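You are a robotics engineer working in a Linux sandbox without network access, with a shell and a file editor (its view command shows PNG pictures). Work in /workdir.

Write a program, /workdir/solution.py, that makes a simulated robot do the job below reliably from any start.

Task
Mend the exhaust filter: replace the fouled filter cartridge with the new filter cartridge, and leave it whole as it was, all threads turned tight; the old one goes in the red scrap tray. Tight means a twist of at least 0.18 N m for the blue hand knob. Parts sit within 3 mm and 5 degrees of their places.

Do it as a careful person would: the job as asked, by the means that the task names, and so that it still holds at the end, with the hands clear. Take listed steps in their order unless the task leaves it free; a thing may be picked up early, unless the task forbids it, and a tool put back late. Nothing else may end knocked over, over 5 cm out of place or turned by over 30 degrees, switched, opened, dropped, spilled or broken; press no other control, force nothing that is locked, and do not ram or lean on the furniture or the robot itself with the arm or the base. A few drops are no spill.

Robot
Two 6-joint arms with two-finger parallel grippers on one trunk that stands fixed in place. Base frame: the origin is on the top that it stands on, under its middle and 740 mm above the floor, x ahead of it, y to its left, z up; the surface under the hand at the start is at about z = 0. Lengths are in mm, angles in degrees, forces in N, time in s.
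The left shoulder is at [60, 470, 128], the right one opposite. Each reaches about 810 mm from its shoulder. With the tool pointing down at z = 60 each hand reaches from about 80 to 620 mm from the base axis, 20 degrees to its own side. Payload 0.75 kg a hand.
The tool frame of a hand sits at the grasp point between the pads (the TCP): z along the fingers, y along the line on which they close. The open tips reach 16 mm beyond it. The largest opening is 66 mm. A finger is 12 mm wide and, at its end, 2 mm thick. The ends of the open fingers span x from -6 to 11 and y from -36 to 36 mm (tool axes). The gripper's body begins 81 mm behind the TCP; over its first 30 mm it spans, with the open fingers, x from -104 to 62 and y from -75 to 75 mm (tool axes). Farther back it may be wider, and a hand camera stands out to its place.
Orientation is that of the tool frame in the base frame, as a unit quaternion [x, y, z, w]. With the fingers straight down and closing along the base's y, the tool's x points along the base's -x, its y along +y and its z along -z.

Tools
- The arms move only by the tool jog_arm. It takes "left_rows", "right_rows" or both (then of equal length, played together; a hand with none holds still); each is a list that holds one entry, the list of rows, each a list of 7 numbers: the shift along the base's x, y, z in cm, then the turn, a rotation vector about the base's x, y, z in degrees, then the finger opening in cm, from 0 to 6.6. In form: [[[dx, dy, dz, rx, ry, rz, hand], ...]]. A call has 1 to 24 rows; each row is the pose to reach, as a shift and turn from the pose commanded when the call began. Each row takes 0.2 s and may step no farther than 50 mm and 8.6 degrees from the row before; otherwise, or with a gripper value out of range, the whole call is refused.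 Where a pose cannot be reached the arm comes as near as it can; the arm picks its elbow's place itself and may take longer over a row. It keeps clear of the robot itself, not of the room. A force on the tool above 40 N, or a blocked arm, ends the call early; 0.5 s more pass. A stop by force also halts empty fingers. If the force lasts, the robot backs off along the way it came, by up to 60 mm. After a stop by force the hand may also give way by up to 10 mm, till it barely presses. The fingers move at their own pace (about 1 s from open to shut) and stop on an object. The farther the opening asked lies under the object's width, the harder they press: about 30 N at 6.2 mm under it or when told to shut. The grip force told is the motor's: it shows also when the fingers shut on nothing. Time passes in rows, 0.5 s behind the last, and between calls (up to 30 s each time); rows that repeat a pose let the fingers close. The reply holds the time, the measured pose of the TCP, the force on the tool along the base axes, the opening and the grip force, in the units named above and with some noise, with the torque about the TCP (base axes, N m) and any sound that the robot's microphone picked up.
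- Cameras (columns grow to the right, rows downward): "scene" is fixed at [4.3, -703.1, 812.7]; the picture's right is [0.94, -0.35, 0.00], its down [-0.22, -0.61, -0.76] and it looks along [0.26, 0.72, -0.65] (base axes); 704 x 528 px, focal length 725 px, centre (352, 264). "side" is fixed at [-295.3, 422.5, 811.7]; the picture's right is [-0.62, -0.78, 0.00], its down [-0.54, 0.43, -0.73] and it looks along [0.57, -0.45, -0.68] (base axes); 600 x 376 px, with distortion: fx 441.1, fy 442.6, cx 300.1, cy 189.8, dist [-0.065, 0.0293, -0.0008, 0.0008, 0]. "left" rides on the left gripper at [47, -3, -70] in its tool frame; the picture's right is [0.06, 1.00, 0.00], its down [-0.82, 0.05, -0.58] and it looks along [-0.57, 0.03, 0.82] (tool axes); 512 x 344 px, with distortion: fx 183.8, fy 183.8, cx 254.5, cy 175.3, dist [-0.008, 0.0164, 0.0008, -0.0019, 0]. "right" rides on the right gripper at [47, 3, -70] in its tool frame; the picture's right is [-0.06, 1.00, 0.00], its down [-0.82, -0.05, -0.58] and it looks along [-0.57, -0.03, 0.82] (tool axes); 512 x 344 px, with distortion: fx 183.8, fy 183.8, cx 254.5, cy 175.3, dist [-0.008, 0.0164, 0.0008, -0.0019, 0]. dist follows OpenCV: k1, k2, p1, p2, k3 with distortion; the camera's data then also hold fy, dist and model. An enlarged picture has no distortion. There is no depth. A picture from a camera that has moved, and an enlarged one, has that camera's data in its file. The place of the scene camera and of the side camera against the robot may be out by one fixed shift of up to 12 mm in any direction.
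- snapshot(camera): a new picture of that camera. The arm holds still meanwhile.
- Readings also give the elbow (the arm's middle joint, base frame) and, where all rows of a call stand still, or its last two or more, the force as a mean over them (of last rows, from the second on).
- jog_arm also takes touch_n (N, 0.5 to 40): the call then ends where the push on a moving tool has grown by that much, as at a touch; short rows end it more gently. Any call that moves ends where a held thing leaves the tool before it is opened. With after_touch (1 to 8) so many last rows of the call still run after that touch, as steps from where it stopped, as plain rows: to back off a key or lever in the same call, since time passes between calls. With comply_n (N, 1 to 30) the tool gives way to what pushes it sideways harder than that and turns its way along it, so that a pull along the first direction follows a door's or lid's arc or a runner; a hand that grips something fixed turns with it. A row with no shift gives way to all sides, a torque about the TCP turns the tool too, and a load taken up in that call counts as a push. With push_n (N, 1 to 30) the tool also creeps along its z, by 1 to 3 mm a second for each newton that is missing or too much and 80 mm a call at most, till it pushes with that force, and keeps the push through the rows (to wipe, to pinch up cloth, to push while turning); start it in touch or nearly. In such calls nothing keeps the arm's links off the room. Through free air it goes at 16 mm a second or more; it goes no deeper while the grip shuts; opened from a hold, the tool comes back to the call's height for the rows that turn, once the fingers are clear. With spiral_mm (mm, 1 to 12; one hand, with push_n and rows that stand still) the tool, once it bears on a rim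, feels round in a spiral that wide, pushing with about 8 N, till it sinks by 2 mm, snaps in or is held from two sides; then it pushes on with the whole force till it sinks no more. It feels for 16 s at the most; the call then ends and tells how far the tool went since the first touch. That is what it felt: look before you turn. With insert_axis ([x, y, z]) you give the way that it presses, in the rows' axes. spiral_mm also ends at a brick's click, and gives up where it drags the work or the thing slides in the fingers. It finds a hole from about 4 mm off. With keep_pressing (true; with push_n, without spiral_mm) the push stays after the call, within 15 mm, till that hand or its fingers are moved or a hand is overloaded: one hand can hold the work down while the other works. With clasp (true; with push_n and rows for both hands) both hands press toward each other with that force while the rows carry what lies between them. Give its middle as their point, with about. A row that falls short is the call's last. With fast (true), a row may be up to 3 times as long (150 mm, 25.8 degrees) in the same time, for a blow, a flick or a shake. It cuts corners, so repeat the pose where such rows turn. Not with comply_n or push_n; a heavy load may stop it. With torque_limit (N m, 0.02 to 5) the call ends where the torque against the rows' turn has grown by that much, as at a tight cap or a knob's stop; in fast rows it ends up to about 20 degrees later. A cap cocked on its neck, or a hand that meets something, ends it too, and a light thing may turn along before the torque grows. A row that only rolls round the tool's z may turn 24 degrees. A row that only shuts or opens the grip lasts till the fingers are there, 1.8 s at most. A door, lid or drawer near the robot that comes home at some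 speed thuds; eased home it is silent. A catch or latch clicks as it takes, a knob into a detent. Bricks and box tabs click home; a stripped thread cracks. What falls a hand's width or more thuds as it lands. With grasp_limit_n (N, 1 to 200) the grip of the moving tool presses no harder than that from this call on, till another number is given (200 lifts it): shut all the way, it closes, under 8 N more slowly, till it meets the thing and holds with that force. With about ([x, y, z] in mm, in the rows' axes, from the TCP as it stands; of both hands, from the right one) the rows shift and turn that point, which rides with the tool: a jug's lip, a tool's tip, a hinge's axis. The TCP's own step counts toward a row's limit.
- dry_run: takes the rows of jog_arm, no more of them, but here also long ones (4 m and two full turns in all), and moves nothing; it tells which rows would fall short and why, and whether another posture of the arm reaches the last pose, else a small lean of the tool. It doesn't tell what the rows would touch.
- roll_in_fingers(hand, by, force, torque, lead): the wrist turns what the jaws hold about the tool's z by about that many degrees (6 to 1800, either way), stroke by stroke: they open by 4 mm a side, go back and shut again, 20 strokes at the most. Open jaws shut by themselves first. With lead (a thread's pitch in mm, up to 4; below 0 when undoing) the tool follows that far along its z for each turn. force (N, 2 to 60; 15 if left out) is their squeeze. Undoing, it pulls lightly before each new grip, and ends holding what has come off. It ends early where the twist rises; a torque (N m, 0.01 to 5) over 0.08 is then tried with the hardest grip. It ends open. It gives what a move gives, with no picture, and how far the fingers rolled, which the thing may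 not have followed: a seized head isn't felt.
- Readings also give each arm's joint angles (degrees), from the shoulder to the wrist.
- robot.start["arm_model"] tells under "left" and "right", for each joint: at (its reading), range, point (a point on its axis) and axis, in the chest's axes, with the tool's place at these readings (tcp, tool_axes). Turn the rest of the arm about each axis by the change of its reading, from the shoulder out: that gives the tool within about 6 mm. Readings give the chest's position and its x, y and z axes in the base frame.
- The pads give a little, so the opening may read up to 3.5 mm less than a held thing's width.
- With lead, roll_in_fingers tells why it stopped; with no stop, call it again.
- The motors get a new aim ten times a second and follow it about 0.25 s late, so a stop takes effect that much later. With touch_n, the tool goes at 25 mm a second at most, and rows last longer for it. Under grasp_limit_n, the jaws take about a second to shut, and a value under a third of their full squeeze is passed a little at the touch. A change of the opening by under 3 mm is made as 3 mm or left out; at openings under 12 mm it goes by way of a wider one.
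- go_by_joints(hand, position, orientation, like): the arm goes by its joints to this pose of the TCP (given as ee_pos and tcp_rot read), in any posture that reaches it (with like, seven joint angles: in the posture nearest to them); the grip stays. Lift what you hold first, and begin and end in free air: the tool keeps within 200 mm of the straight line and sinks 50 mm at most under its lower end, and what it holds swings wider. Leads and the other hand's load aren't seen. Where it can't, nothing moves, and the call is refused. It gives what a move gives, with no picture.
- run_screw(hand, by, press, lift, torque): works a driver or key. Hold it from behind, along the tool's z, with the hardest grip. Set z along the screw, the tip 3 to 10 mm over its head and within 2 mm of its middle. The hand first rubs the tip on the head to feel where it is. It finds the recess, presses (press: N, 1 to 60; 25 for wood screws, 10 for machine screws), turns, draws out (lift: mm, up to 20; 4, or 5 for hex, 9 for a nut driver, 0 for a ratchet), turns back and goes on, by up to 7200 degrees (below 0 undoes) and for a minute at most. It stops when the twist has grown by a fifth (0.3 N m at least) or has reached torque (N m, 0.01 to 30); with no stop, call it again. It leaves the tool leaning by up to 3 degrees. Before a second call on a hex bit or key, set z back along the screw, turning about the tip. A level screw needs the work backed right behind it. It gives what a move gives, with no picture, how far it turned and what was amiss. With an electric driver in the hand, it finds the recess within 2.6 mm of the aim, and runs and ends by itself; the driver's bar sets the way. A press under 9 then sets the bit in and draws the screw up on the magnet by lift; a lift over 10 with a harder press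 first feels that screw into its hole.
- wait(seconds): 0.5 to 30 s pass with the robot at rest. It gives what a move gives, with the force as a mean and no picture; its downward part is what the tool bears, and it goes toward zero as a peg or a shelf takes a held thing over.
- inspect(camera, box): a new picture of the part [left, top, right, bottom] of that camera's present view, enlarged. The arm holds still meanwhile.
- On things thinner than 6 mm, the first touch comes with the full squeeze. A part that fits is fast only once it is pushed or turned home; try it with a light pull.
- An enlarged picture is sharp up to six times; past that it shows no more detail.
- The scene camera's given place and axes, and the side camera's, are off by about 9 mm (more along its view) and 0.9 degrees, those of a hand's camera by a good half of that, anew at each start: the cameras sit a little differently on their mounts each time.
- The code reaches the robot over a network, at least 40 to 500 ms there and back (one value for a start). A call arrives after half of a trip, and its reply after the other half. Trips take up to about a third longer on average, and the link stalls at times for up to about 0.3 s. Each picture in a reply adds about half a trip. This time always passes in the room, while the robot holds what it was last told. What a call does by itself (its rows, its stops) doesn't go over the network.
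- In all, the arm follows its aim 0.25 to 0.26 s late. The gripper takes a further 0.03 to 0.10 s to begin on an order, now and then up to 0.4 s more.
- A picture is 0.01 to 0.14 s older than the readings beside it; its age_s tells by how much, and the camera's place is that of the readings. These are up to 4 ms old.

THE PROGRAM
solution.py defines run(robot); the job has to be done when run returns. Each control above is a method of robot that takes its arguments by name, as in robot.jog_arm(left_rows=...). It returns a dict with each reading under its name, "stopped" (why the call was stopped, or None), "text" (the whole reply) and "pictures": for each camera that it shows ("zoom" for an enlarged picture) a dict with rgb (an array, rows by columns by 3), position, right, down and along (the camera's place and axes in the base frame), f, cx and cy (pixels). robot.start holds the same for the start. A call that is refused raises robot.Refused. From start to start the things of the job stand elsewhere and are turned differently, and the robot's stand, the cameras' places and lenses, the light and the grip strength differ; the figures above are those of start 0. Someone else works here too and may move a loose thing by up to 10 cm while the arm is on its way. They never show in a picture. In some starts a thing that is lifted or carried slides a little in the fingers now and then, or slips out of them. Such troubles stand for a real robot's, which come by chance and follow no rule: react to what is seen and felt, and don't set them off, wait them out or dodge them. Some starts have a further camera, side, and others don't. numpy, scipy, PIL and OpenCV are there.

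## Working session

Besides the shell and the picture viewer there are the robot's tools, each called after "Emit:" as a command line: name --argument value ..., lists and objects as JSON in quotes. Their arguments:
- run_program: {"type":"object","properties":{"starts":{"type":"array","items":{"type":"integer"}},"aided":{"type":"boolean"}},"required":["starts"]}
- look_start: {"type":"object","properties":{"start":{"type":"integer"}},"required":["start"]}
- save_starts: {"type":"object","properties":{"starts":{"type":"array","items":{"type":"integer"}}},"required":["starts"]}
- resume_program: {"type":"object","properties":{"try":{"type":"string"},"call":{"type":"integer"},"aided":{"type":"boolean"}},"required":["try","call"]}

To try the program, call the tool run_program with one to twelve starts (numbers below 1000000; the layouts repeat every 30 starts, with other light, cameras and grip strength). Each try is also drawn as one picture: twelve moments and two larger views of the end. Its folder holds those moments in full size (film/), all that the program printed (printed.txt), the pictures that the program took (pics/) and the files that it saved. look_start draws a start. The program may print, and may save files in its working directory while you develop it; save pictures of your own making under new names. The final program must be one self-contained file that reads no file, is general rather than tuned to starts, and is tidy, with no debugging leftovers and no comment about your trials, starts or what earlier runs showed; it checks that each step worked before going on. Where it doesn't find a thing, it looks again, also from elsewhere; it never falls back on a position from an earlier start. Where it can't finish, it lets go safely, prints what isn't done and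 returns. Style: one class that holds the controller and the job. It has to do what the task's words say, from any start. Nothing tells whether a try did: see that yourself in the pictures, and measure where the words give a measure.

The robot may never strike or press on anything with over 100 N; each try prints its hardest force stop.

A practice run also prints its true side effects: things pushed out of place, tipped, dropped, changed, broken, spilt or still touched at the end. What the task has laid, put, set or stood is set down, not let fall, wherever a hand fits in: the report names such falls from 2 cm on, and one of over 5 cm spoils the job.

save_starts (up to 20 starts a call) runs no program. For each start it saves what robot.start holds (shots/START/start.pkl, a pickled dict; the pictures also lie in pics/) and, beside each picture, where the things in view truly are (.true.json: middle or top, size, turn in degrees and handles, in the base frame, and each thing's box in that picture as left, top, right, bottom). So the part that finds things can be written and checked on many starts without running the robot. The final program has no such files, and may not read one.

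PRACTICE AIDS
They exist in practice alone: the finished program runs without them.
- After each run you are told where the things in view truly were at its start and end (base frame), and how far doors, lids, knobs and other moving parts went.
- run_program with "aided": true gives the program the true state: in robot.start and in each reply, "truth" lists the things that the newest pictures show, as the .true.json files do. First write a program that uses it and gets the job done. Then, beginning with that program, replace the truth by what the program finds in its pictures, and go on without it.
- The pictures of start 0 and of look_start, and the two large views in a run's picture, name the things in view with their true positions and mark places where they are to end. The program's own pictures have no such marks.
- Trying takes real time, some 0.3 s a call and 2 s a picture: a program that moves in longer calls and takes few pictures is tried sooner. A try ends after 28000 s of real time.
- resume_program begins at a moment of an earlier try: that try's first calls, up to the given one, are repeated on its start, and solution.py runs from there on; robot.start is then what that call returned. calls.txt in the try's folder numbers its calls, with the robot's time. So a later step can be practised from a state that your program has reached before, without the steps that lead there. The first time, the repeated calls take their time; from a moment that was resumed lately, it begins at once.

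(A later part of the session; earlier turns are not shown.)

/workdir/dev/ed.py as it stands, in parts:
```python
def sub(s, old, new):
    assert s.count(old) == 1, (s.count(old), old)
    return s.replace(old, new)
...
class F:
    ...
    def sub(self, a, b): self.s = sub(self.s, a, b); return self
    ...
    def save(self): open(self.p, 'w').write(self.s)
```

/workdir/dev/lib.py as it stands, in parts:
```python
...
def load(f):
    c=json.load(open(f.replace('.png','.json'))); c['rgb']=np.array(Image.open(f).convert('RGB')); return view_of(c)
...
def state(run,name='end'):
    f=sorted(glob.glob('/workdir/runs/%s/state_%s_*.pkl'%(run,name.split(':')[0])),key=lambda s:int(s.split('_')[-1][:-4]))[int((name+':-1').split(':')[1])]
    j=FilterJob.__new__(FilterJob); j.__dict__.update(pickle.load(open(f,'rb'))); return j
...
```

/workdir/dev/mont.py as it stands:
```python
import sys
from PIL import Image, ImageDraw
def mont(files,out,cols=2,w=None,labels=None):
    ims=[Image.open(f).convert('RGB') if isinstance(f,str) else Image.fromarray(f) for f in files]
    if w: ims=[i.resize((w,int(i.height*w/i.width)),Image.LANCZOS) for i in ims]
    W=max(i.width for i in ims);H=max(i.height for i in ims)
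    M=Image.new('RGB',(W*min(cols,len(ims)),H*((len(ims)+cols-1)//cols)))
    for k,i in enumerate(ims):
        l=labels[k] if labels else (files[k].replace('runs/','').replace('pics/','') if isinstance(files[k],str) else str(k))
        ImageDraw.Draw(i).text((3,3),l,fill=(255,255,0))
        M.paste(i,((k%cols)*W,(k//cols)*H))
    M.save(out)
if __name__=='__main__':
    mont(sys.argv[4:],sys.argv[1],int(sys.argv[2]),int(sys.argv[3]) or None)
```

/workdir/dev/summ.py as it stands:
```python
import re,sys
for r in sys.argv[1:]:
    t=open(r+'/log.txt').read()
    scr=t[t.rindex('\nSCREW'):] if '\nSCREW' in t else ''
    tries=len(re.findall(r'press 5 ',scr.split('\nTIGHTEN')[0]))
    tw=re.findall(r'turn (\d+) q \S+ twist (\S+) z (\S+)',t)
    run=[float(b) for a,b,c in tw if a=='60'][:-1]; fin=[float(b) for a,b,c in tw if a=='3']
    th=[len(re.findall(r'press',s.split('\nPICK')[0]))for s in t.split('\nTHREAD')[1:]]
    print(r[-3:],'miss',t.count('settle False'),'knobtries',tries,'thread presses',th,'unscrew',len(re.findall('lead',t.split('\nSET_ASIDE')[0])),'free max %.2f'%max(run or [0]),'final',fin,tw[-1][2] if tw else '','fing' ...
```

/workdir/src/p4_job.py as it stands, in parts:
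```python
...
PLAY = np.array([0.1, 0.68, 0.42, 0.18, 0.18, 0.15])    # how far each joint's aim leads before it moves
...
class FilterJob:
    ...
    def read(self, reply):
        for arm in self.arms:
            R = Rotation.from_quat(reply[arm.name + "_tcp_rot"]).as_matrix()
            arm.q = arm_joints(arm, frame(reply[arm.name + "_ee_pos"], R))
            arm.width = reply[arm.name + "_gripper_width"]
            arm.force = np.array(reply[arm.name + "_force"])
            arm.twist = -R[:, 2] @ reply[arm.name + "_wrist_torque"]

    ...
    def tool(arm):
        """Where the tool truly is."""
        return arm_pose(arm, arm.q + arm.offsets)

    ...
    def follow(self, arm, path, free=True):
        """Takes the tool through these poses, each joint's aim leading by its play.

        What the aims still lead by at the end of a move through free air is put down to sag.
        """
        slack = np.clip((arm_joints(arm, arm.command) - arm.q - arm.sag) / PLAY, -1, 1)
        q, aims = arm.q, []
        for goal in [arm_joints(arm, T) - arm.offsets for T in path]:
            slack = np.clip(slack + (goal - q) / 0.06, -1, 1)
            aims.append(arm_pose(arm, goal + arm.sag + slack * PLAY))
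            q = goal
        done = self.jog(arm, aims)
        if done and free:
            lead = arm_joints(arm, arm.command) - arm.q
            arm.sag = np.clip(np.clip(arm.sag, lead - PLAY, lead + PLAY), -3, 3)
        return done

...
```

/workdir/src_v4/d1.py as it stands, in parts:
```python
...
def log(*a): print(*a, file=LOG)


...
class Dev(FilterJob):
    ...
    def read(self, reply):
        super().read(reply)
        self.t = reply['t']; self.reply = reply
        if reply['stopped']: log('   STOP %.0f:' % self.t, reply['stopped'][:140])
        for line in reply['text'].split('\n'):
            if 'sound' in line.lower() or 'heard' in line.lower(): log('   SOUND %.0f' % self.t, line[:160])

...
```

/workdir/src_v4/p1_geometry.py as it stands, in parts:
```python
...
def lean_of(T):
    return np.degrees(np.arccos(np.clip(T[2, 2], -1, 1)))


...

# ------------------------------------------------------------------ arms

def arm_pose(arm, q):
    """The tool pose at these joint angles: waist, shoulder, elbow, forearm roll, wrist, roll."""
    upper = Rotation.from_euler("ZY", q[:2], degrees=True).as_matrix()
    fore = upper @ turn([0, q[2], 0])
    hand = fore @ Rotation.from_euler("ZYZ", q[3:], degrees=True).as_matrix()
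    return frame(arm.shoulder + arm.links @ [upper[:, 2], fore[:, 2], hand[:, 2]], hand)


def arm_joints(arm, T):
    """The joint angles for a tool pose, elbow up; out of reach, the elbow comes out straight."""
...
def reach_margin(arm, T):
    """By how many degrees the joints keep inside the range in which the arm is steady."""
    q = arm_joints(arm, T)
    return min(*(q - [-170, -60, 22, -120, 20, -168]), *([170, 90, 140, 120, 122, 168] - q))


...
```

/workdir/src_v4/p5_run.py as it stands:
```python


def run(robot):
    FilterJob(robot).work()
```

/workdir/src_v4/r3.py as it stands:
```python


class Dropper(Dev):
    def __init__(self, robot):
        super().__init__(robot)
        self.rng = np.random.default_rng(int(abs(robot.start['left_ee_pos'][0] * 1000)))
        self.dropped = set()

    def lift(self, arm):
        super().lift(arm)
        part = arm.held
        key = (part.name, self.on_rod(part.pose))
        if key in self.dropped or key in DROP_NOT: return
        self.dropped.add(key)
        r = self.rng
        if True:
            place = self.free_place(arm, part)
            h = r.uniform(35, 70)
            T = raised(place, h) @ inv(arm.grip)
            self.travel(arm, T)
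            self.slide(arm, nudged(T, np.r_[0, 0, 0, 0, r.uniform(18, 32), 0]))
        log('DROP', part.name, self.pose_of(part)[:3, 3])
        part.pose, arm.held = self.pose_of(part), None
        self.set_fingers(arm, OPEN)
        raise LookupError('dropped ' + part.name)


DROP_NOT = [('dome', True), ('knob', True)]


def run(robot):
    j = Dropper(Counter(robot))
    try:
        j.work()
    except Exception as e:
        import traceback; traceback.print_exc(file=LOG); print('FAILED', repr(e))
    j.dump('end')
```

```bash
cd /workdir; cat runs/040_start114/calls.txt | sed -n '258,270p' | tr '\n' ';'; python3 - <<'E'
exec(open('dev/lib.py').read())
for s in (113,114):
    for n in ('recover','end'):
        j=state('040_start%d'%s,n); a=j.arms[1]; print(s,n,'q',a.q,'sag',a.sag,'tool',j.tool(a)[:3,3],180-lean_of(j.tool(a)),'cmd q',arm_joints(a,a.command))
    print(j.reply['text'][:600])
E
```

```text
258 633.6 s inspect;259 637.7 s jog_arm;260 640.3 s jog_arm;261 643.1 s jog_arm;262 644.9 s jog_arm;263 646.8 s jog_arm;264 647.8 s jog_arm;265 648.9 s jog_arm;266 650.0 s jog_arm;267 651.3 s jog_arm;268 652.3 s jog_arm;269 653.3 s jog_arm;270 654.3 s jog_arm;113 recover q [ 63.8   54.1   37.66  -8.77 107.06 -27.3 ] sag [ 0.13 -0.63 -0.77 -0.23  0.32 -0.1 ] tool [300.4  -48.56 114.  ] 20.42783031017808 cmd q [ 64.    53.95  36.36  -9.08 107.53 -27.27]
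113 end q [ 22.11 -20.49  91.12  -0.5  108.21  22.29] sag [ 0.27 -0.63  1.13  0.27 -0.98  0.32] tool [ 227.45 -403.99  317.22] 1.5405891200708481 cmd q [ 22.47 -20.93  92.67  -0.06 107.04  22.76]
t: 520.4
left_ee_pos: [220.0, 401.4, 309.1]
left_tcp_rot: [-0.004, 1.0, -0.009, -0.003]
left_force: [1.4, -1.3, 0.4]
left_wrist_torque: [0.01, 0.05, 0.01]
left_gripper_width: 52.0
left_grip_force: 0.0
left_joint angles: [22.0, -32.5, 0.0, 103.9, 1.1, 108.5, 22.9]
left_elbow: [-43.2, 512.1, 413.0]
right_ee_pos: [227.3, -403.8, 314.4]
right_tcp_rot: [0.003, 1.0, 0.0, 0.011]
right_force: [3.2, 0.9, 2.9]
right_wrist_torque: [-0.1, 0.16, -0.01]
right_gripper_width: 66.0
right_grip_force: 0.1
right_joint angles: [22.1, -31.7, 0.0, 102.3, -0.5, 108.3, 22.3]
right_elbow: [-39.1, -509.8, 414.2]
right j
114 recover q [ 75.37  54.95  40.28  12.71 114.91  19.69] sag [-0.04 -0.61 -0.5  -0.03  0.09  0.04] tool [135.27 -18.74  98.93] 29.787328658639467 cmd q [ 75.31  54.49  39.64  12.64 115.01  19.64]
114 end q [ 75.29  50.45  33.82  13.65 125.71  22.27] sag [-0.04 -0.61 -0.5  -0.03  0.09  0.04] tool [132.77 -32.96 175.53] 29.763774084997095 cmd q [ 75.25  49.84  33.32  13.61 125.8   22.31]
t: 654.3
left_ee_pos: [214.9, 400.6, 306.7]
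left_tcp_rot: [0.005, 1.0, -0.013, -0.021]
left_force: [0.1, 0.1, 0.9]
left_wrist_torque: [0.03, 0.04, 0.01]
left_gripper_width: 51.6
left_grip_force: 0.1
left_joint angles: [21.5, -32.2, 0.0, 104.2, 2.4, 109.8, 21.7]
left_elbow: [-41.8, 510.0, 413.9]
right_ee_pos: [133.1, -40.6, 184.1]
right_tcp_rot: [-0.466, 0.84, -0.12, -0.253]
right_force: [3.6, 13.3, 2.8]
right_wrist_torque: [-0.09, -0.04, 0.05]
right_gripper_width: 66.0
right_grip_force: 0.1
right_joint angles: [75.3, 39.2, 0.0, 45.2, 13.7, 125.6, 22.3]
right_elbow: [120.1, -242.2, 323.1]
right
```

```bash
cd /workdir; python3 - <<'E'
import pickle
s=pickle.load(open('shots/97/start.pkl','rb'))
for h in ('left','right'): print(s['arm_model'][h]['range'])
E
grep -l "out of reach" runs/*/printed.txt | head -3; grep -n "reach_margin" src/p*.py
```

```text
[[-175.0, 175.0], [-104.0, 70.0], [0.0, 0.0], [2.0, 178.0], [-175.0, 175.0], [-105.0, 126.0], [-175.0, 175.0]]
[[-175.0, 175.0], [-104.0, 70.0], [0.0, 0.0], [2.0, 178.0], [-175.0, 175.0], [-105.0, 126.0], [-175.0, 175.0]]
src/p1_geometry.py:120:def reach_margin(arm, T):
src/p4_job.py:357:            if reach_margin(arm, pose) > 5:
src/p4_job.py:530:        reach = min(reach_margin(arm, tool), reach_margin(arm, raised(tool, top)))
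src/p4_job.py:786:        aside = max((frame(over[:3, 1] * step) @ over for step in (-45, 45)), key=lambda T: reach_margin(arm, T))
```

```bash
cd /workdir; python3 - <<'E'
import sys; sys.path.insert(0,'dev')
from ed import F
f=F('p1_geometry.py')
f.sub('''# ------------------------------------------------------------------ arms

''','''# ------------------------------------------------------------------ arms

JOINT_RANGE = np.array([[-174, -90, 10, -174, -104, -174], [174, 80, 165, 174, 125, 174]])
STEADY_RANGE = np.array([[-170, -60, 22, -120, 20, -168], [170, 77, 140, 120, 122, 168]])


''')
f.sub("return min(*(q - [-170, -60, 22, -120, 20, -168]), *([170, 90, 140, 120, 122, 168] - q))","return min(*(q - STEADY_RANGE[0]), *(STEADY_RANGE[1] - q))")
f.save()
f=F('p4_job.py')
f.sub("aims.append(arm_pose(arm, goal + arm.sag + slack * PLAY))","aims.append(arm_pose(arm, np.clip(goal + arm.sag + slack * PLAY, *JOINT_RANGE)))")
f.save()
f=F('d1.py')
f.sub("        if reply['stopped']: log(","        if 'out of reach' in reply['text']: log('   SHORT', [l for l in reply['text'].split('\\n') if 'out of reach' in l][0][:200])\n        if reply['stopped']: log(")
f.save()
E
./build.sh d1.py r3.py
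```

```text
(no output)
```

Emit:
run_program --starts '[113,114,117,118]'

```text
start 113: the program ran to its end; ended at 1202 s after 530 calls; force stops 0; side effects: none; picture: runs/041_start113/film.png
truly, at the start (base frame, mm): new filter cartridge middle [57.0, -189.0, 37.0], turned 170.0 degrees; steel filter dome middle [185.0, -120.0, 92.0], turned -90.0 degrees; blue hand knob middle [185.0, -120.0, 150.0], turned -90.0 degrees; scrap top [205.0, 165.0, 4.0], turned -90.0 degrees; filter leaflet middle [485.0, -123.0, 133.0], turned -91.0 degrees; red scrap tray middle [205.0, 165.0, 18.0], turned -90.0 degrees
truly, at the end (base frame, mm): new filter cartridge middle [185.0, -120.0, 83.0], turned -58.0 degrees; steel filter dome middle [185.0, -121.0, 92.0], turned 171.0 degrees; blue hand knob middle [185.0, -120.0, 150.0], turned 163.0 degrees; fouled filter cartridge middle [206.0, 166.0, 41.0], turned 178.0 degrees; scrap top [205.0, 165.0, 4.0], turned -90.0 degrees; red scrap tray middle [205.0, 165.0, 18.0], turned -90.0 degrees; filter leaflet middle [485.0, -123.0, 133.0], turned -91.0 degrees
> the dome is not where it was
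The cartridge is changed and the knob is tight.

start 114: the program ran to its end; ended at 1229 s after 547 calls; force stops 0; side effects: none; picture: runs/041_start114/film.png
truly, at the start (base frame, mm): new filter cartridge middle [181.0, -199.0, 37.0], turned -74.0 degrees; steel filter dome middle [235.0, -70.0, 92.0], turned -90.0 degrees; blue hand knob middle [235.0, -70.0, 150.0], turned -90.0 degrees; scrap top [255.0, 215.0, 4.0], turned -90.0 degrees; red scrap tray middle [255.0, 215.0, 18.0], turned -90.0 degrees; filter leaflet middle [510.0, -166.0, 133.0], turned -99.0 degrees
truly, at the end (base frame, mm): new filter cartridge middle [235.0, -70.0, 83.0], turned 106.0 degrees; steel filter dome middle [236.0, -70.0, 92.0], turned -97.0 degrees; blue hand knob middle [235.0, -70.0, 150.0], turned 74.0 degrees; fouled filter cartridge middle [251.0, 221.0, 41.0], turned -61.0 degrees; scrap top [255.0, 215.0, 4.0], turned -90.0 degrees; red scrap tray middle [255.0, 215.0, 18.0], turned -90.0 degrees; filter leaflet middle [510.0, -166.0, 133.0], turned -99.0 degrees
The cartridge is changed and the knob is tight.

start 117: the program ran to its end; ended at 1381 s after 556 calls; force stops 0; side effects: none; picture: runs/041_start117/film.png
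truly, at the start (base frame, mm): new filter cartridge middle [216.0, -169.0, 37.0], turned -17.0 degrees; steel filter dome middle [285.0, -120.0, 92.0], turned -90.0 degrees; blue hand knob middle [285.0, -120.0, 150.0], turned -90.0 degrees; scrap top [305.0, 165.0, 4.0], turned -90.0 degrees; filter leaflet middle [499.0, -158.0, 133.0], turned -103.0 degrees; red scrap tray middle [305.0, 165.0, 18.0], turned -90.0 degrees
truly, at the end (base frame, mm): new filter cartridge middle [285.0, -120.0, 83.0], turned -40.0 degrees; steel filter dome middle [285.0, -121.0, 92.0], turned -83.0 degrees; blue hand knob middle [285.0, -120.0, 150.0], turned 62.0 degrees; fouled filter cartridge middle [307.0, 167.0, 41.0], turned -64.0 degrees; scrap top [305.0, 165.0, 4.0], turned -90.0 degrees; red scrap tray middle [305.0, 165.0, 18.0], turned -90.0 degrees; filter leaflet middle [499.0, -158.0, 133.0], turned -103.0 degrees
> the knob is not where it was
The cartridge is changed and the knob is tight.

start 118: the program ran to its end; ended at 1184 s after 539 calls; force stops 0; side effects: none; picture: runs/041_start118/film.png
truly, at the start (base frame, mm): new filter cartridge middle [215.0, -110.0, 37.0], turned -55.0 degrees; steel filter dome middle [285.0, 30.0, 92.0], turned -90.0 degrees; blue hand knob middle [285.0, 30.0, 150.0], turned -90.0 degrees; scrap top [305.0, 315.0, 4.0], turned -90.0 degrees; filter leaflet middle [449.0, -94.0, 133.0], turned -83.0 degrees; red scrap tray middle [305.0, 315.0, 18.0], turned -90.0 degrees
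truly, at the end (base frame, mm): 
The cartridge is changed and the knob is tight.
```

View /workdir/runs/041_start118/film.png

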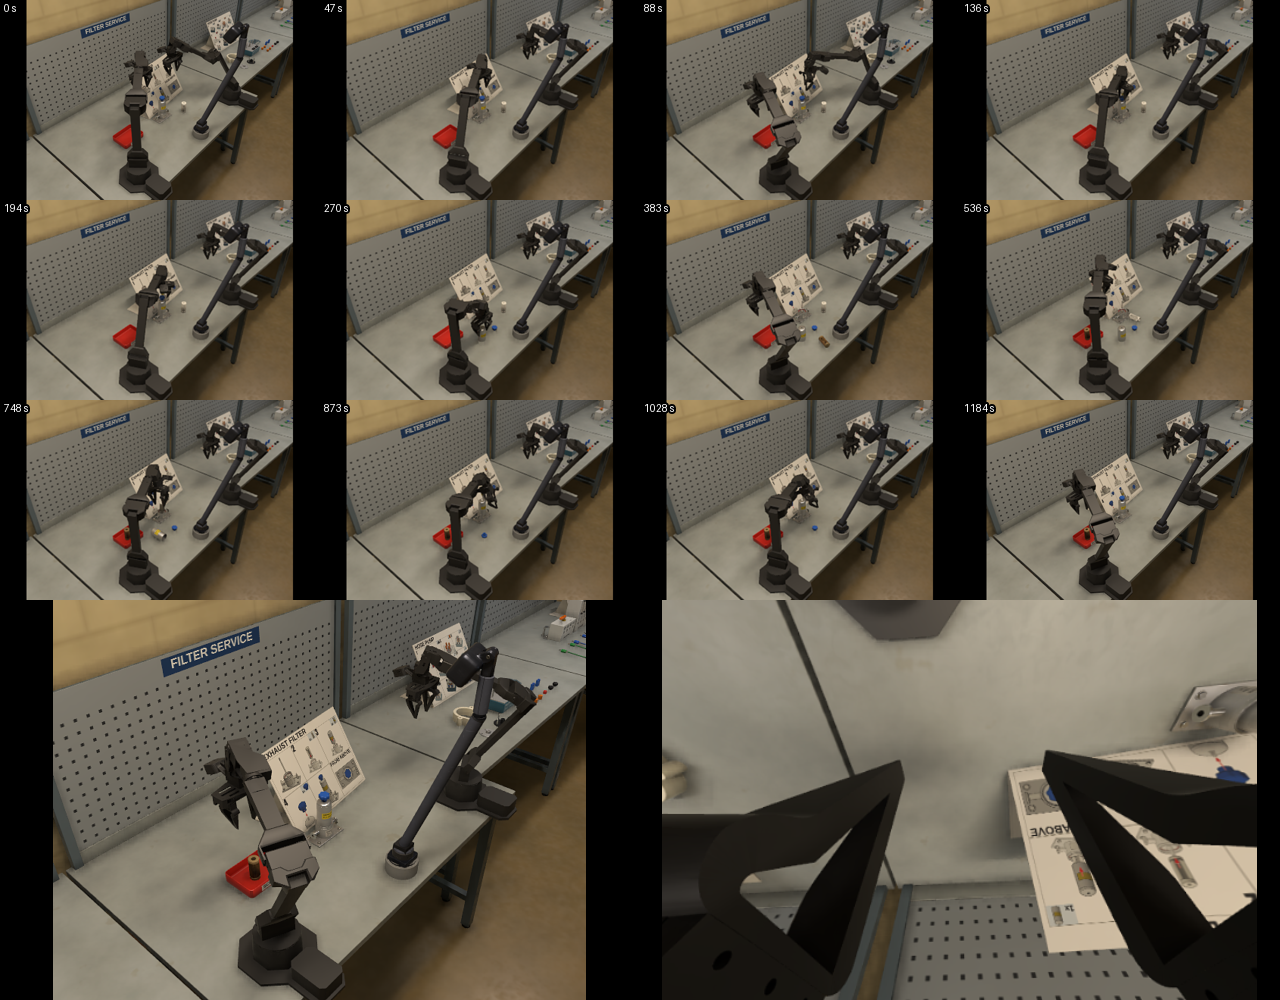

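```bash
cd /workdir; python3 dev/summ.py runs/041_*; grep -h 'SHORT\|SHOVE' runs/041_*/log.txt | cut -c1-200; grep -c DROP runs/041_*/log.txt; ./L 041_start118 | tail -3
```

```text
113 miss 2 knobtries 1 thread presses [2, 2] unscrew 7 free max 0.10 final [0.22, 0.29, 0.37, 0.52] 137.66 fing 0.95 rec 6 snd 0
114 miss 9 knobtries 1 thread presses [2, 2] unscrew 7 free max 0.07 final [0.07, 0.36, 0.46] 137.66 fing 1.00 rec 5 snd 0
117 miss 2 knobtries 1 thread presses [2, 3] unscrew 7 free max 0.07 final [0.21, 0.32, 0.38, 0.44] 137.66 fing 0.99 rec 6 snd 0
118 miss 0 knobtries 1 thread presses [2, 4] unscrew 7 free max 0.07 final [0.24, 0.32, 0.4, 0.46] 137.67 fing 0.95 rec 5 snd 1
runs/041_start113/log.txt:5
runs/041_start114/log.txt:5
runs/041_start117/log.txt:5
runs/041_start118/log.txt:5
  turn 3 q 112 twist 0.40 z 137.68
  turn 3 q 114 twist 0.46 z 137.67
  v120 KNOB sup 0.93 sh 1.00 d [-0.1  0.7  0.6] at [284.1  27.7 137.9] lean 0.2
```

```bash
cd /workdir; rm -rf src_v4; cp -r src src_v4; ./build.sh p5_run.py; wc -l solution.py; awk 'length>120' solution.py; python3 -m pyflakes solution.py 2>&1 | head; grep -n -i 'open(\|pickle\|start [0-9]\|trial\|debug\|truth' solution.py; diff <(cat src_v3/p1_geometry.py src_v3/p2_parts.py src_v3/p4_job.py src_v3/p5_run.py) solution.py | grep '^>' | cut -c3-
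```

```text
1596 solution.py
python3.13: No module named pyflakes
from copy import copy
JOINT_RANGE = np.array([[-174, -90, 10, -174, -104, -174], [174, 80, 165, 174, 125, 174]])
STEADY_RANGE = np.array([[-170, -60, 22, -120, 20, -168], [170, 77, 140, 120, 122, 168]])


    return min(*(q - STEADY_RANGE[0]), *(STEADY_RANGE[1] - q))
def finger_edges(side):
    """The outline of an open finger's end as the camera on its own hand sees it, in the tool frame."""
    back, front, rear, inner = np.array([(15.1, 45.55, -13.9), (8.75, 33.35, 16.1), (-1, 32.95, 15.2),
                                         (-10.55, 35.25, -14.8)]) * (1, side, 1)
    pieces = ((front, back, (1, 0, 0)), (front, rear, (0, -side, 0)), (rear, inner, (0, -side, 0)))
    return [line(a + unit(b - a), b - unit(b - a), int(norm(b - a)), outward, -BRIGHT / 7) for a, b, outward in pieces]


FINGERS = shape_of([(-200, 0.1), (-199.9, 0.1)], ANY, [*finger_edges(-1), *finger_edges(1)])    # no body in view
FINGERS.middle = 10 * UP


MOUNT_SPREAD, SEEN_MOUNT_SPREAD = np.array([4.0, 4.0, 4.0, 0.4, 0.4, 0.4]), np.full(6, 0.4)
        self.knob = self.make_part("knob", KNOB, seat=KNOB_SEAT, hold=23, balance=18.5, width=34)
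                      mount_spread=MOUNT_SPREAD, home=pointing([230, 400 * side, HIGH]), opening=OPEN, held=None)
            arm.mount = arm.prior_mount = arm.nominal_mount = inv(arm.command) @ arm.lens.pose
            aims.append(arm_pose(arm, np.clip(goal + arm.sag + slack * PLAY, *JOINT_RANGE)))
            arm.sag = np.clip(np.clip(arm.sag, lead - PLAY, lead + PLAY), -3, 3)
        if norm((self.tool(arm) - arm.home)[:3, 3]) > 50:
            self.swing(arm, arm.home)

    def go_home(self, arm):
        """Rests the arm and gives its motors an absolute aim, so that later rows count from a known pose."""
        self.rest(arm)
        with suppress(self.robot.Refused):
            self.read(self.robot.go_by_joints(
                hand=arm.name, position=arm.home[:3, 3].tolist(), like=self.robot.start[arm.name + "_joint angles"],
                orientation=Rotation.from_matrix(arm.home[:3, :3]).as_quat().tolist()))
            arm.command = arm.home
                self.sight_fingers(arm, [view for view in views if view.arm is arm])
    @staticmethod
    def sight_fingers(arm, views):
        """Sees from the open fingers in the arm's own views just how its camera sits on the hand."""
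        changes = []
        for view in map(copy, views):
            view.clear, view.pose = np.ones_like(view.clear), arm.home @ arm.nominal_mount
            priors = [frame(view.pose[:3, 2] * depth) @ arm.home for depth in range(-20, 21, 5)]
            seen = match(view, FINGERS, priors, 16, (8, 8, 8, 0.4, 0.4, 0.4))
            if seen.support > 0.8:
                changes.append(change_to(arm.nominal_mount, inv(seen.pose) @ view.pose))
        if changes:
            arm.mount = arm.prior_mount = nudged(arm.nominal_mount, np.median(changes, axis=0))
            arm.mount_spread = SEEN_MOUNT_SPREAD

        spread = np.concatenate([np.r_[OFFSET_SPREAD, arm.mount_spread] for arm in self.arms])
                arm.offsets, arm.mount = own[:6], nudged(frame(), own[6:]) @ arm.prior_mount
            guess += [arm.offsets, change_to(frame(), arm.mount @ inv(arm.prior_mount))]
        return self.on_rod(pose) and pose[2, 3] < part.seat + 3.5
            off_dome = put(self.tool(arm), hand_points(arm.width)[:4])[:, 2].min() > KNOB_SEAT + 2
            if twist > TWIST_NEEDED + 0.08 and off_dome:
            for arm in self.arms:
                self.go_home(arm)
```

Emit:
run_program --starts '[119,120,121,122,123,124,125,126,127,128,129,130]'

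```text
start 119: the program ran to its end; ended at 667 s after 295 calls; force stops 0; side effects: none; picture: runs/042_start119/film.png
truly, at the start (base frame, mm): new filter cartridge middle [328.0, -201.0, 37.0], turned -133.0 degrees; steel filter dome middle [235.0, 30.0, 92.0], turned -90.0 degrees; blue hand knob middle [235.0, 30.0, 150.0], turned -90.0 degrees; scrap top [255.0, 315.0, 4.0], turned -90.0 degrees; filter leaflet middle [492.0, -7.0, 133.0], turned -91.0 degrees; red scrap tray middle [255.0, 315.0, 18.0], turned -90.0 degrees
truly, at the end (base frame, mm): new filter cartridge middle [235.0, 30.0, 83.0], turned 1.0 degrees; steel filter dome middle [235.0, 31.0, 92.0], turned -179.0 degrees; blue hand knob middle [235.0, 30.0, 150.0], turned -26.0 degrees; fouled filter cartridge middle [255.0, 318.0, 41.0], turned 10.0 degrees; scrap top [255.0, 315.0, 4.0], turned -90.0 degrees; red scrap tray middle [255.0, 315.0, 18.0], turned -90.0 degrees
The cartridge is changed and the knob is tight.

start 120: the program ran to its end; ended at 633 s after 302 calls; force stops 0; side effects: none; picture: runs/042_start120/film.png
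truly, at the start (base frame, mm): new filter cartridge middle [181.0, -83.0, 37.0], turned 89.0 degrees; steel filter dome middle [285.0, 30.0, 92.0], turned -90.0 degrees; blue hand knob middle [285.0, 30.0, 150.0], turned -90.0 degrees; scrap top [305.0, 315.0, 4.0], turned -90.0 degrees; red scrap tray middle [305.0, 315.0, 18.0], turned -90.0 degrees; filter leaflet middle [588.0, 97.0, 133.0], turned -77.0 degrees
truly, at the end (base frame, mm): new filter cartridge middle [285.0, 30.0, 83.0], turned 135.0 degrees; steel filter dome middle [285.0, 30.0, 92.0], turned -89.0 degrees; blue hand knob middle [285.0, 30.0, 150.0], turned -28.0 degrees; fouled filter cartridge middle [305.0, 318.0, 41.0], turned -89.0 degrees; scrap top [305.0, 315.0, 4.0], turned -90.0 degrees; red scrap tray middle [305.0, 315.0, 18.0], turned -90.0 degrees
The cartridge is changed and the knob is tight.

start 121: the program ran to its end; ended at 554 s after 288 calls; force stops 0; side effects: none; picture: runs/042_start121/film.png
truly, at the start (base frame, mm): new filter cartridge middle [55.0, -68.0, 37.0], turned 166.0 degrees; steel filter dome middle [235.0, -20.0, 92.0], turned -90.0 degrees; blue hand knob middle [235.0, -20.0, 150.0], turned -90.0 degrees; scrap top [255.0, 265.0, 4.0], turned -90.0 degrees; red scrap tray middle [255.0, 265.0, 18.0], turned -90.0 degrees; filter leaflet middle [420.0, -165.0, 133.0], turned -87.0 degrees
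truly, at the end (base frame, mm): new filter cartridge middle [235.0, -20.0, 83.0], turned 62.0 degrees; steel filter dome middle [235.0, -19.0, 92.0], turned -79.0 degrees; blue hand knob middle [235.0, -20.0, 150.0], turned -17.0 degrees; fouled filter cartridge middle [255.0, 270.0, 41.0], turned -15.0 degrees; scrap top [255.0, 265.0, 4.0], turned -90.0 degrees; red scrap tray middle [255.0, 265.0, 18.0], turned -90.0 degrees; filter leaflet middle [420.0, -165.0, 133.0], turned -87.0 degrees
The cartridge is changed and the knob is tight.

start 122: the program ran to its end; ended at 712 s after 312 calls; force stops 0; side effects: none; picture: runs/042_start122/film.png
truly, at the start (base frame, mm): new filter cartridge middle [279.0, -26.0, 37.0], turned -93.0 degrees; steel filter dome middle [285.0, -120.0, 92.0], turned -90.0 degrees; blue hand knob middle [285.0, -120.0, 150.0], turned -90.0 degrees; scrap top [305.0, 165.0, 4.0], turned -90.0 degrees; red scrap tray middle [305.0, 165.0, 18.0], turned -90.0 degrees; filter leaflet middle [588.0, -50.0, 133.0], turned -110.0 degrees
truly, at the end (base frame, mm): new filter cartridge middle [285.0, -120.0, 83.0], turned 176.0 degrees; steel filter dome middle [286.0, -120.0, 92.0], turned -90.0 degrees; blue hand knob middle [285.0, -120.0, 150.0], turned 146.0 degrees; fouled filter cartridge middle [305.0, 171.0, 41.0], turned -14.0 degrees; scrap top [305.0, 165.0, 4.0], turned -90.0 degrees; red scrap tray middle [305.0, 165.0, 18.0], turned -90.0 degrees
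The cartridge is changed and the knob is tight.

start 123: the program ran to its end; ended at 560 s after 276 calls; force stops 0; side effects: none; picture: runs/042_start123/film.png
truly, at the start (base frame, mm): new filter cartridge middle [190.0, -191.0, 37.0], turned 133.0 degrees; steel filter dome middle [185.0, -70.0, 92.0], turned -90.0 degrees; blue hand knob middle [185.0, -70.0, 150.0], turned -90.0 degrees; scrap top [205.0, 215.0, 4.0], turned -90.0 degrees; filter leaflet middle [451.0, -53.0, 133.0], turned -96.0 degrees; red scrap tray middle [205.0, 215.0, 18.0], turned -90.0 degrees
truly, at the end (base frame, mm): new filter cartridge middle [185.0, -70.0, 83.0], turned 135.0 degrees; steel filter dome middle [185.0, -69.0, 92.0], turned -90.0 degrees; blue hand knob middle [185.0, -70.0, 150.0], turned -26.0 degrees; fouled filter cartridge middle [201.0, 214.0, 41.0], turned -15.0 degrees; scrap top [205.0, 215.0, 4.0], turned -90.0 degrees; red scrap tray middle [205.0, 215.0, 18.0], turned -90.0 degrees
The cartridge is changed and the knob is tight.

start 124: the program ran to its end; ended at 703 s after 310 calls; force stops 0; side effects: none; picture: runs/042_start124/film.png
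truly, at the start (base frame, mm): new filter cartridge middle [358.0, 94.0, 37.0], turned -144.0 degrees; steel filter dome middle [285.0, 30.0, 92.0], turned -90.0 degrees; blue hand knob middle [285.0, 30.0, 150.0], turned -90.0 degrees; scrap top [305.0, 315.0, 4.0], turned -90.0 degrees; red scrap tray middle [305.0, 315.0, 18.0], turned -90.0 degrees; filter leaflet middle [610.0, 127.0, 133.0], turned -99.0 degrees
truly, at the end (base frame, mm): new filter cartridge middle [285.0, 30.0, 83.0], turned 167.0 degrees; steel filter dome middle [285.0, 29.0, 92.0], turned -93.0 degrees; blue hand knob middle [285.0, 30.0, 150.0], turned 32.0 degrees; fouled filter cartridge middle [305.0, 321.0, 41.0], turned -90.0 degrees; scrap top [305.0, 315.0, 4.0], turned -90.0 degrees; red scrap tray middle [305.0, 315.0, 18.0], turned -90.0 degrees
The cartridge is changed and the knob is tight.

start 125: the program ran to its end; ended at 561 s after 294 calls; force stops 0; side effects: none; picture: runs/042_start125/film.png
truly, at the start (base frame, mm): new filter cartridge middle [338.0, -181.0, 37.0], turned -145.0 degrees; steel filter dome middle [285.0, -120.0, 92.0], turned -90.0 degrees; blue hand knob middle [285.0, -120.0, 150.0], turned -90.0 degrees; scrap top [305.0, 165.0, 4.0], turned -90.0 degrees; red scrap tray middle [305.0, 165.0, 18.0], turned -90.0 degrees; filter leaflet middle [550.0, -90.0, 133.0], turned -84.0 degrees
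truly, at the end (base frame, mm): new filter cartridge middle [285.0, -120.0, 83.0], turned 79.0 degrees; steel filter dome middle [284.0, -120.0, 92.0], turned -90.0 degrees; blue hand knob middle [285.0, -120.0, 150.0], turned -29.0 degrees; fouled filter cartridge middle [305.0, 170.0, 41.0], turned -16.0 degrees; scrap top [305.0, 165.0, 4.0], turned -90.0 degrees; red scrap tray middle [305.0, 165.0, 18.0], turned -90.0 degrees
The cartridge is changed and the knob is tight.

start 126: the program ran to its end; ended at 615 s after 287 calls; force stops 0; side effects: none; picture: runs/042_start126/film.png
truly, at the start (base frame, mm): new filter cartridge middle [161.0, -214.0, 37.0], turned -103.0 degrees; steel filter dome middle [185.0, -70.0, 92.0], turned -90.0 degrees; blue hand knob middle [185.0, -70.0, 150.0], turned -90.0 degrees; scrap top [205.0, 215.0, 4.0], turned -90.0 degrees; red scrap tray middle [205.0, 215.0, 18.0], turned -90.0 degrees; filter leaflet middle [529.0, -61.0, 133.0], turned -97.0 degrees
truly, at the end (base frame, mm): new filter cartridge middle [185.0, -70.0, 83.0], turned -104.0 degrees; steel filter dome middle [184.0, -70.0, 92.0], turned -101.0 degrees; blue hand knob middle [185.0, -70.0, 150.0], turned -32.0 degrees; fouled filter cartridge middle [206.0, 220.0, 41.0], turned -15.0 degrees; scrap top [205.0, 215.0, 4.0], turned -90.0 degrees; red scrap tray middle [205.0, 215.0, 18.0], turned -90.0 degrees
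The cartridge is changed and the knob is tight.

start 127: the program ran to its end; ended at 666 s after 309 calls; force stops 0; side effects: none; picture: runs/042_start127/film.png
truly, at the start (base frame, mm): new filter cartridge middle [246.0, 5.0, 37.0], turned -133.0 degrees; steel filter dome middle [185.0, -20.0, 92.0], turned -90.0 degrees; blue hand knob middle [185.0, -20.0, 150.0], turned -90.0 degrees; scrap top [205.0, 265.0, 4.0], turned -90.0 degrees; red scrap tray middle [205.0, 265.0, 18.0], turned -90.0 degrees; filter leaflet middle [513.0, -25.0, 133.0], turned -90.0 degrees
truly, at the end (base frame, mm): new filter cartridge middle [185.0, -20.0, 83.0], turned 17.0 degrees; steel filter dome middle [185.0, -19.0, 92.0], turned -89.0 degrees; blue hand knob middle [185.0, -20.0, 150.0], turned 10.0 degrees; fouled filter cartridge middle [205.0, 267.0, 41.0], turned -16.0 degrees; scrap top [205.0, 265.0, 4.0], turned -90.0 degrees; red scrap tray middle [205.0, 265.0, 18.0], turned -90.0 degrees
The cartridge is changed and the knob is tight.

start 128: the program ran to its end; ended at 565 s after 293 calls; force stops 0; side effects: none; picture: runs/042_start128/film.png
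truly, at the start (base frame, mm): new filter cartridge middle [287.0, -223.0, 37.0], turned -102.0 degrees; steel filter dome middle [185.0, -20.0, 92.0], turned -90.0 degrees; blue hand knob middle [185.0, -20.0, 150.0], turned -90.0 degrees; scrap top [205.0, 265.0, 4.0], turned -90.0 degrees; filter leaflet middle [454.0, -132.0, 133.0], turned -80.0 degrees; red scrap tray middle [205.0, 265.0, 18.0], turned -90.0 degrees
truly, at the end (base frame, mm): new filter cartridge middle [185.0, -20.0, 83.0], turned -17.0 degrees; steel filter dome middle [185.0, -19.0, 92.0], turned -82.0 degrees; blue hand knob middle [185.0, -20.0, 150.0], turned -16.0 degrees; fouled filter cartridge middle [206.0, 268.0, 41.0], turned -5.0 degrees; scrap top [205.0, 265.0, 4.0], turned -90.0 degrees; red scrap tray middle [205.0, 265.0, 18.0], turned -90.0 degrees; filter leaflet middle [454.0, -132.0, 133.0], turned -80.0 degrees
The cartridge is changed and the knob is tight.

start 129: the program ran to its end; ended at 560 s after 282 calls; force stops 0; side effects: none; picture: runs/042_start129/film.png
truly, at the start (base frame, mm): new filter cartridge middle [191.0, 55.0, 37.0], turned 2.0 degrees; steel filter dome middle [235.0, -20.0, 92.0], turned -90.0 degrees; blue hand knob middle [235.0, -20.0, 150.0], turned -90.0 degrees; scrap top [255.0, 265.0, 4.0], turned -90.0 degrees; red scrap tray middle [255.0, 265.0, 18.0], turned -90.0 degrees
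truly, at the end (base frame, mm): new filter cartridge middle [235.0, -20.0, 83.0], turned 31.0 degrees; steel filter dome middle [234.0, -20.0, 92.0], turned -89.0 degrees; blue hand knob middle [235.0, -20.0, 150.0], turned -31.0 degrees; fouled filter cartridge middle [256.0, 265.0, 41.0], turned -15.0 degrees; scrap top [255.0, 265.0, 4.0], turned -90.0 degrees; red scrap tray middle [255.0, 265.0, 18.0], turned -90.0 degrees; filter leaflet middle [461.0, -94.0, 133.0], turned -79.0 degrees
The cartridge is changed and the knob is tight.

start 130: the program ran to its end; ended at 654 s after 314 calls; force stops 0; side effects: none; picture: runs/042_start130/film.png
truly, at the start (base frame, mm): new filter cartridge middle [301.0, -243.0, 37.0], turned 88.0 degrees; steel filter dome middle [235.0, -70.0, 92.0], turned -90.0 degrees; blue hand knob middle [235.0, -70.0, 150.0], turned -90.0 degrees; scrap top [255.0, 215.0, 4.0], turned -90.0 degrees; filter leaflet middle [508.0, -82.0, 133.0], turned -102.0 degrees; red scrap tray middle [255.0, 215.0, 18.0], turned -90.0 degrees
truly, at the end (base frame, mm): new filter cartridge middle [235.0, -70.0, 83.0], turned 14.0 degrees; steel filter dome middle [235.0, -70.0, 92.0], turned -80.0 degrees; blue hand knob middle [235.0, -70.0, 150.0], turned -67.0 degrees; fouled filter cartridge middle [257.0, 213.0, 41.0], turned -17.0 degrees; scrap top [255.0, 215.0, 4.0], turned -90.0 degrees; red scrap tray middle [255.0, 215.0, 18.0], turned -90.0 degrees
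The cartridge is changed and the knob is tight.
```

```bash
cd /workdir; ls runs | tail -20; ls runs/042_start119; cat runs/042_start119/printed.txt; wc -l solution.py; ls src
```

```text
040_start113
040_start114
040_start115
040_start116
041_start113
041_start114
041_start117
041_start118
042_start119
042_start120
042_start121
042_start122
042_start123
042_start124
042_start125
042_start126
042_start127
042_start128
042_start129
042_start130
calls.txt
film
film.png
pics
printed.txt
solution.py
The cartridge is changed and the knob is tight.
1596 solution.py
d1.py
p1_geometry.py
p2_parts.py
p4_job.py
p5_run.py
r1.py
r2.py
r3.py
r4.py
r5.py
r6.py
t1.py
t2.py
```

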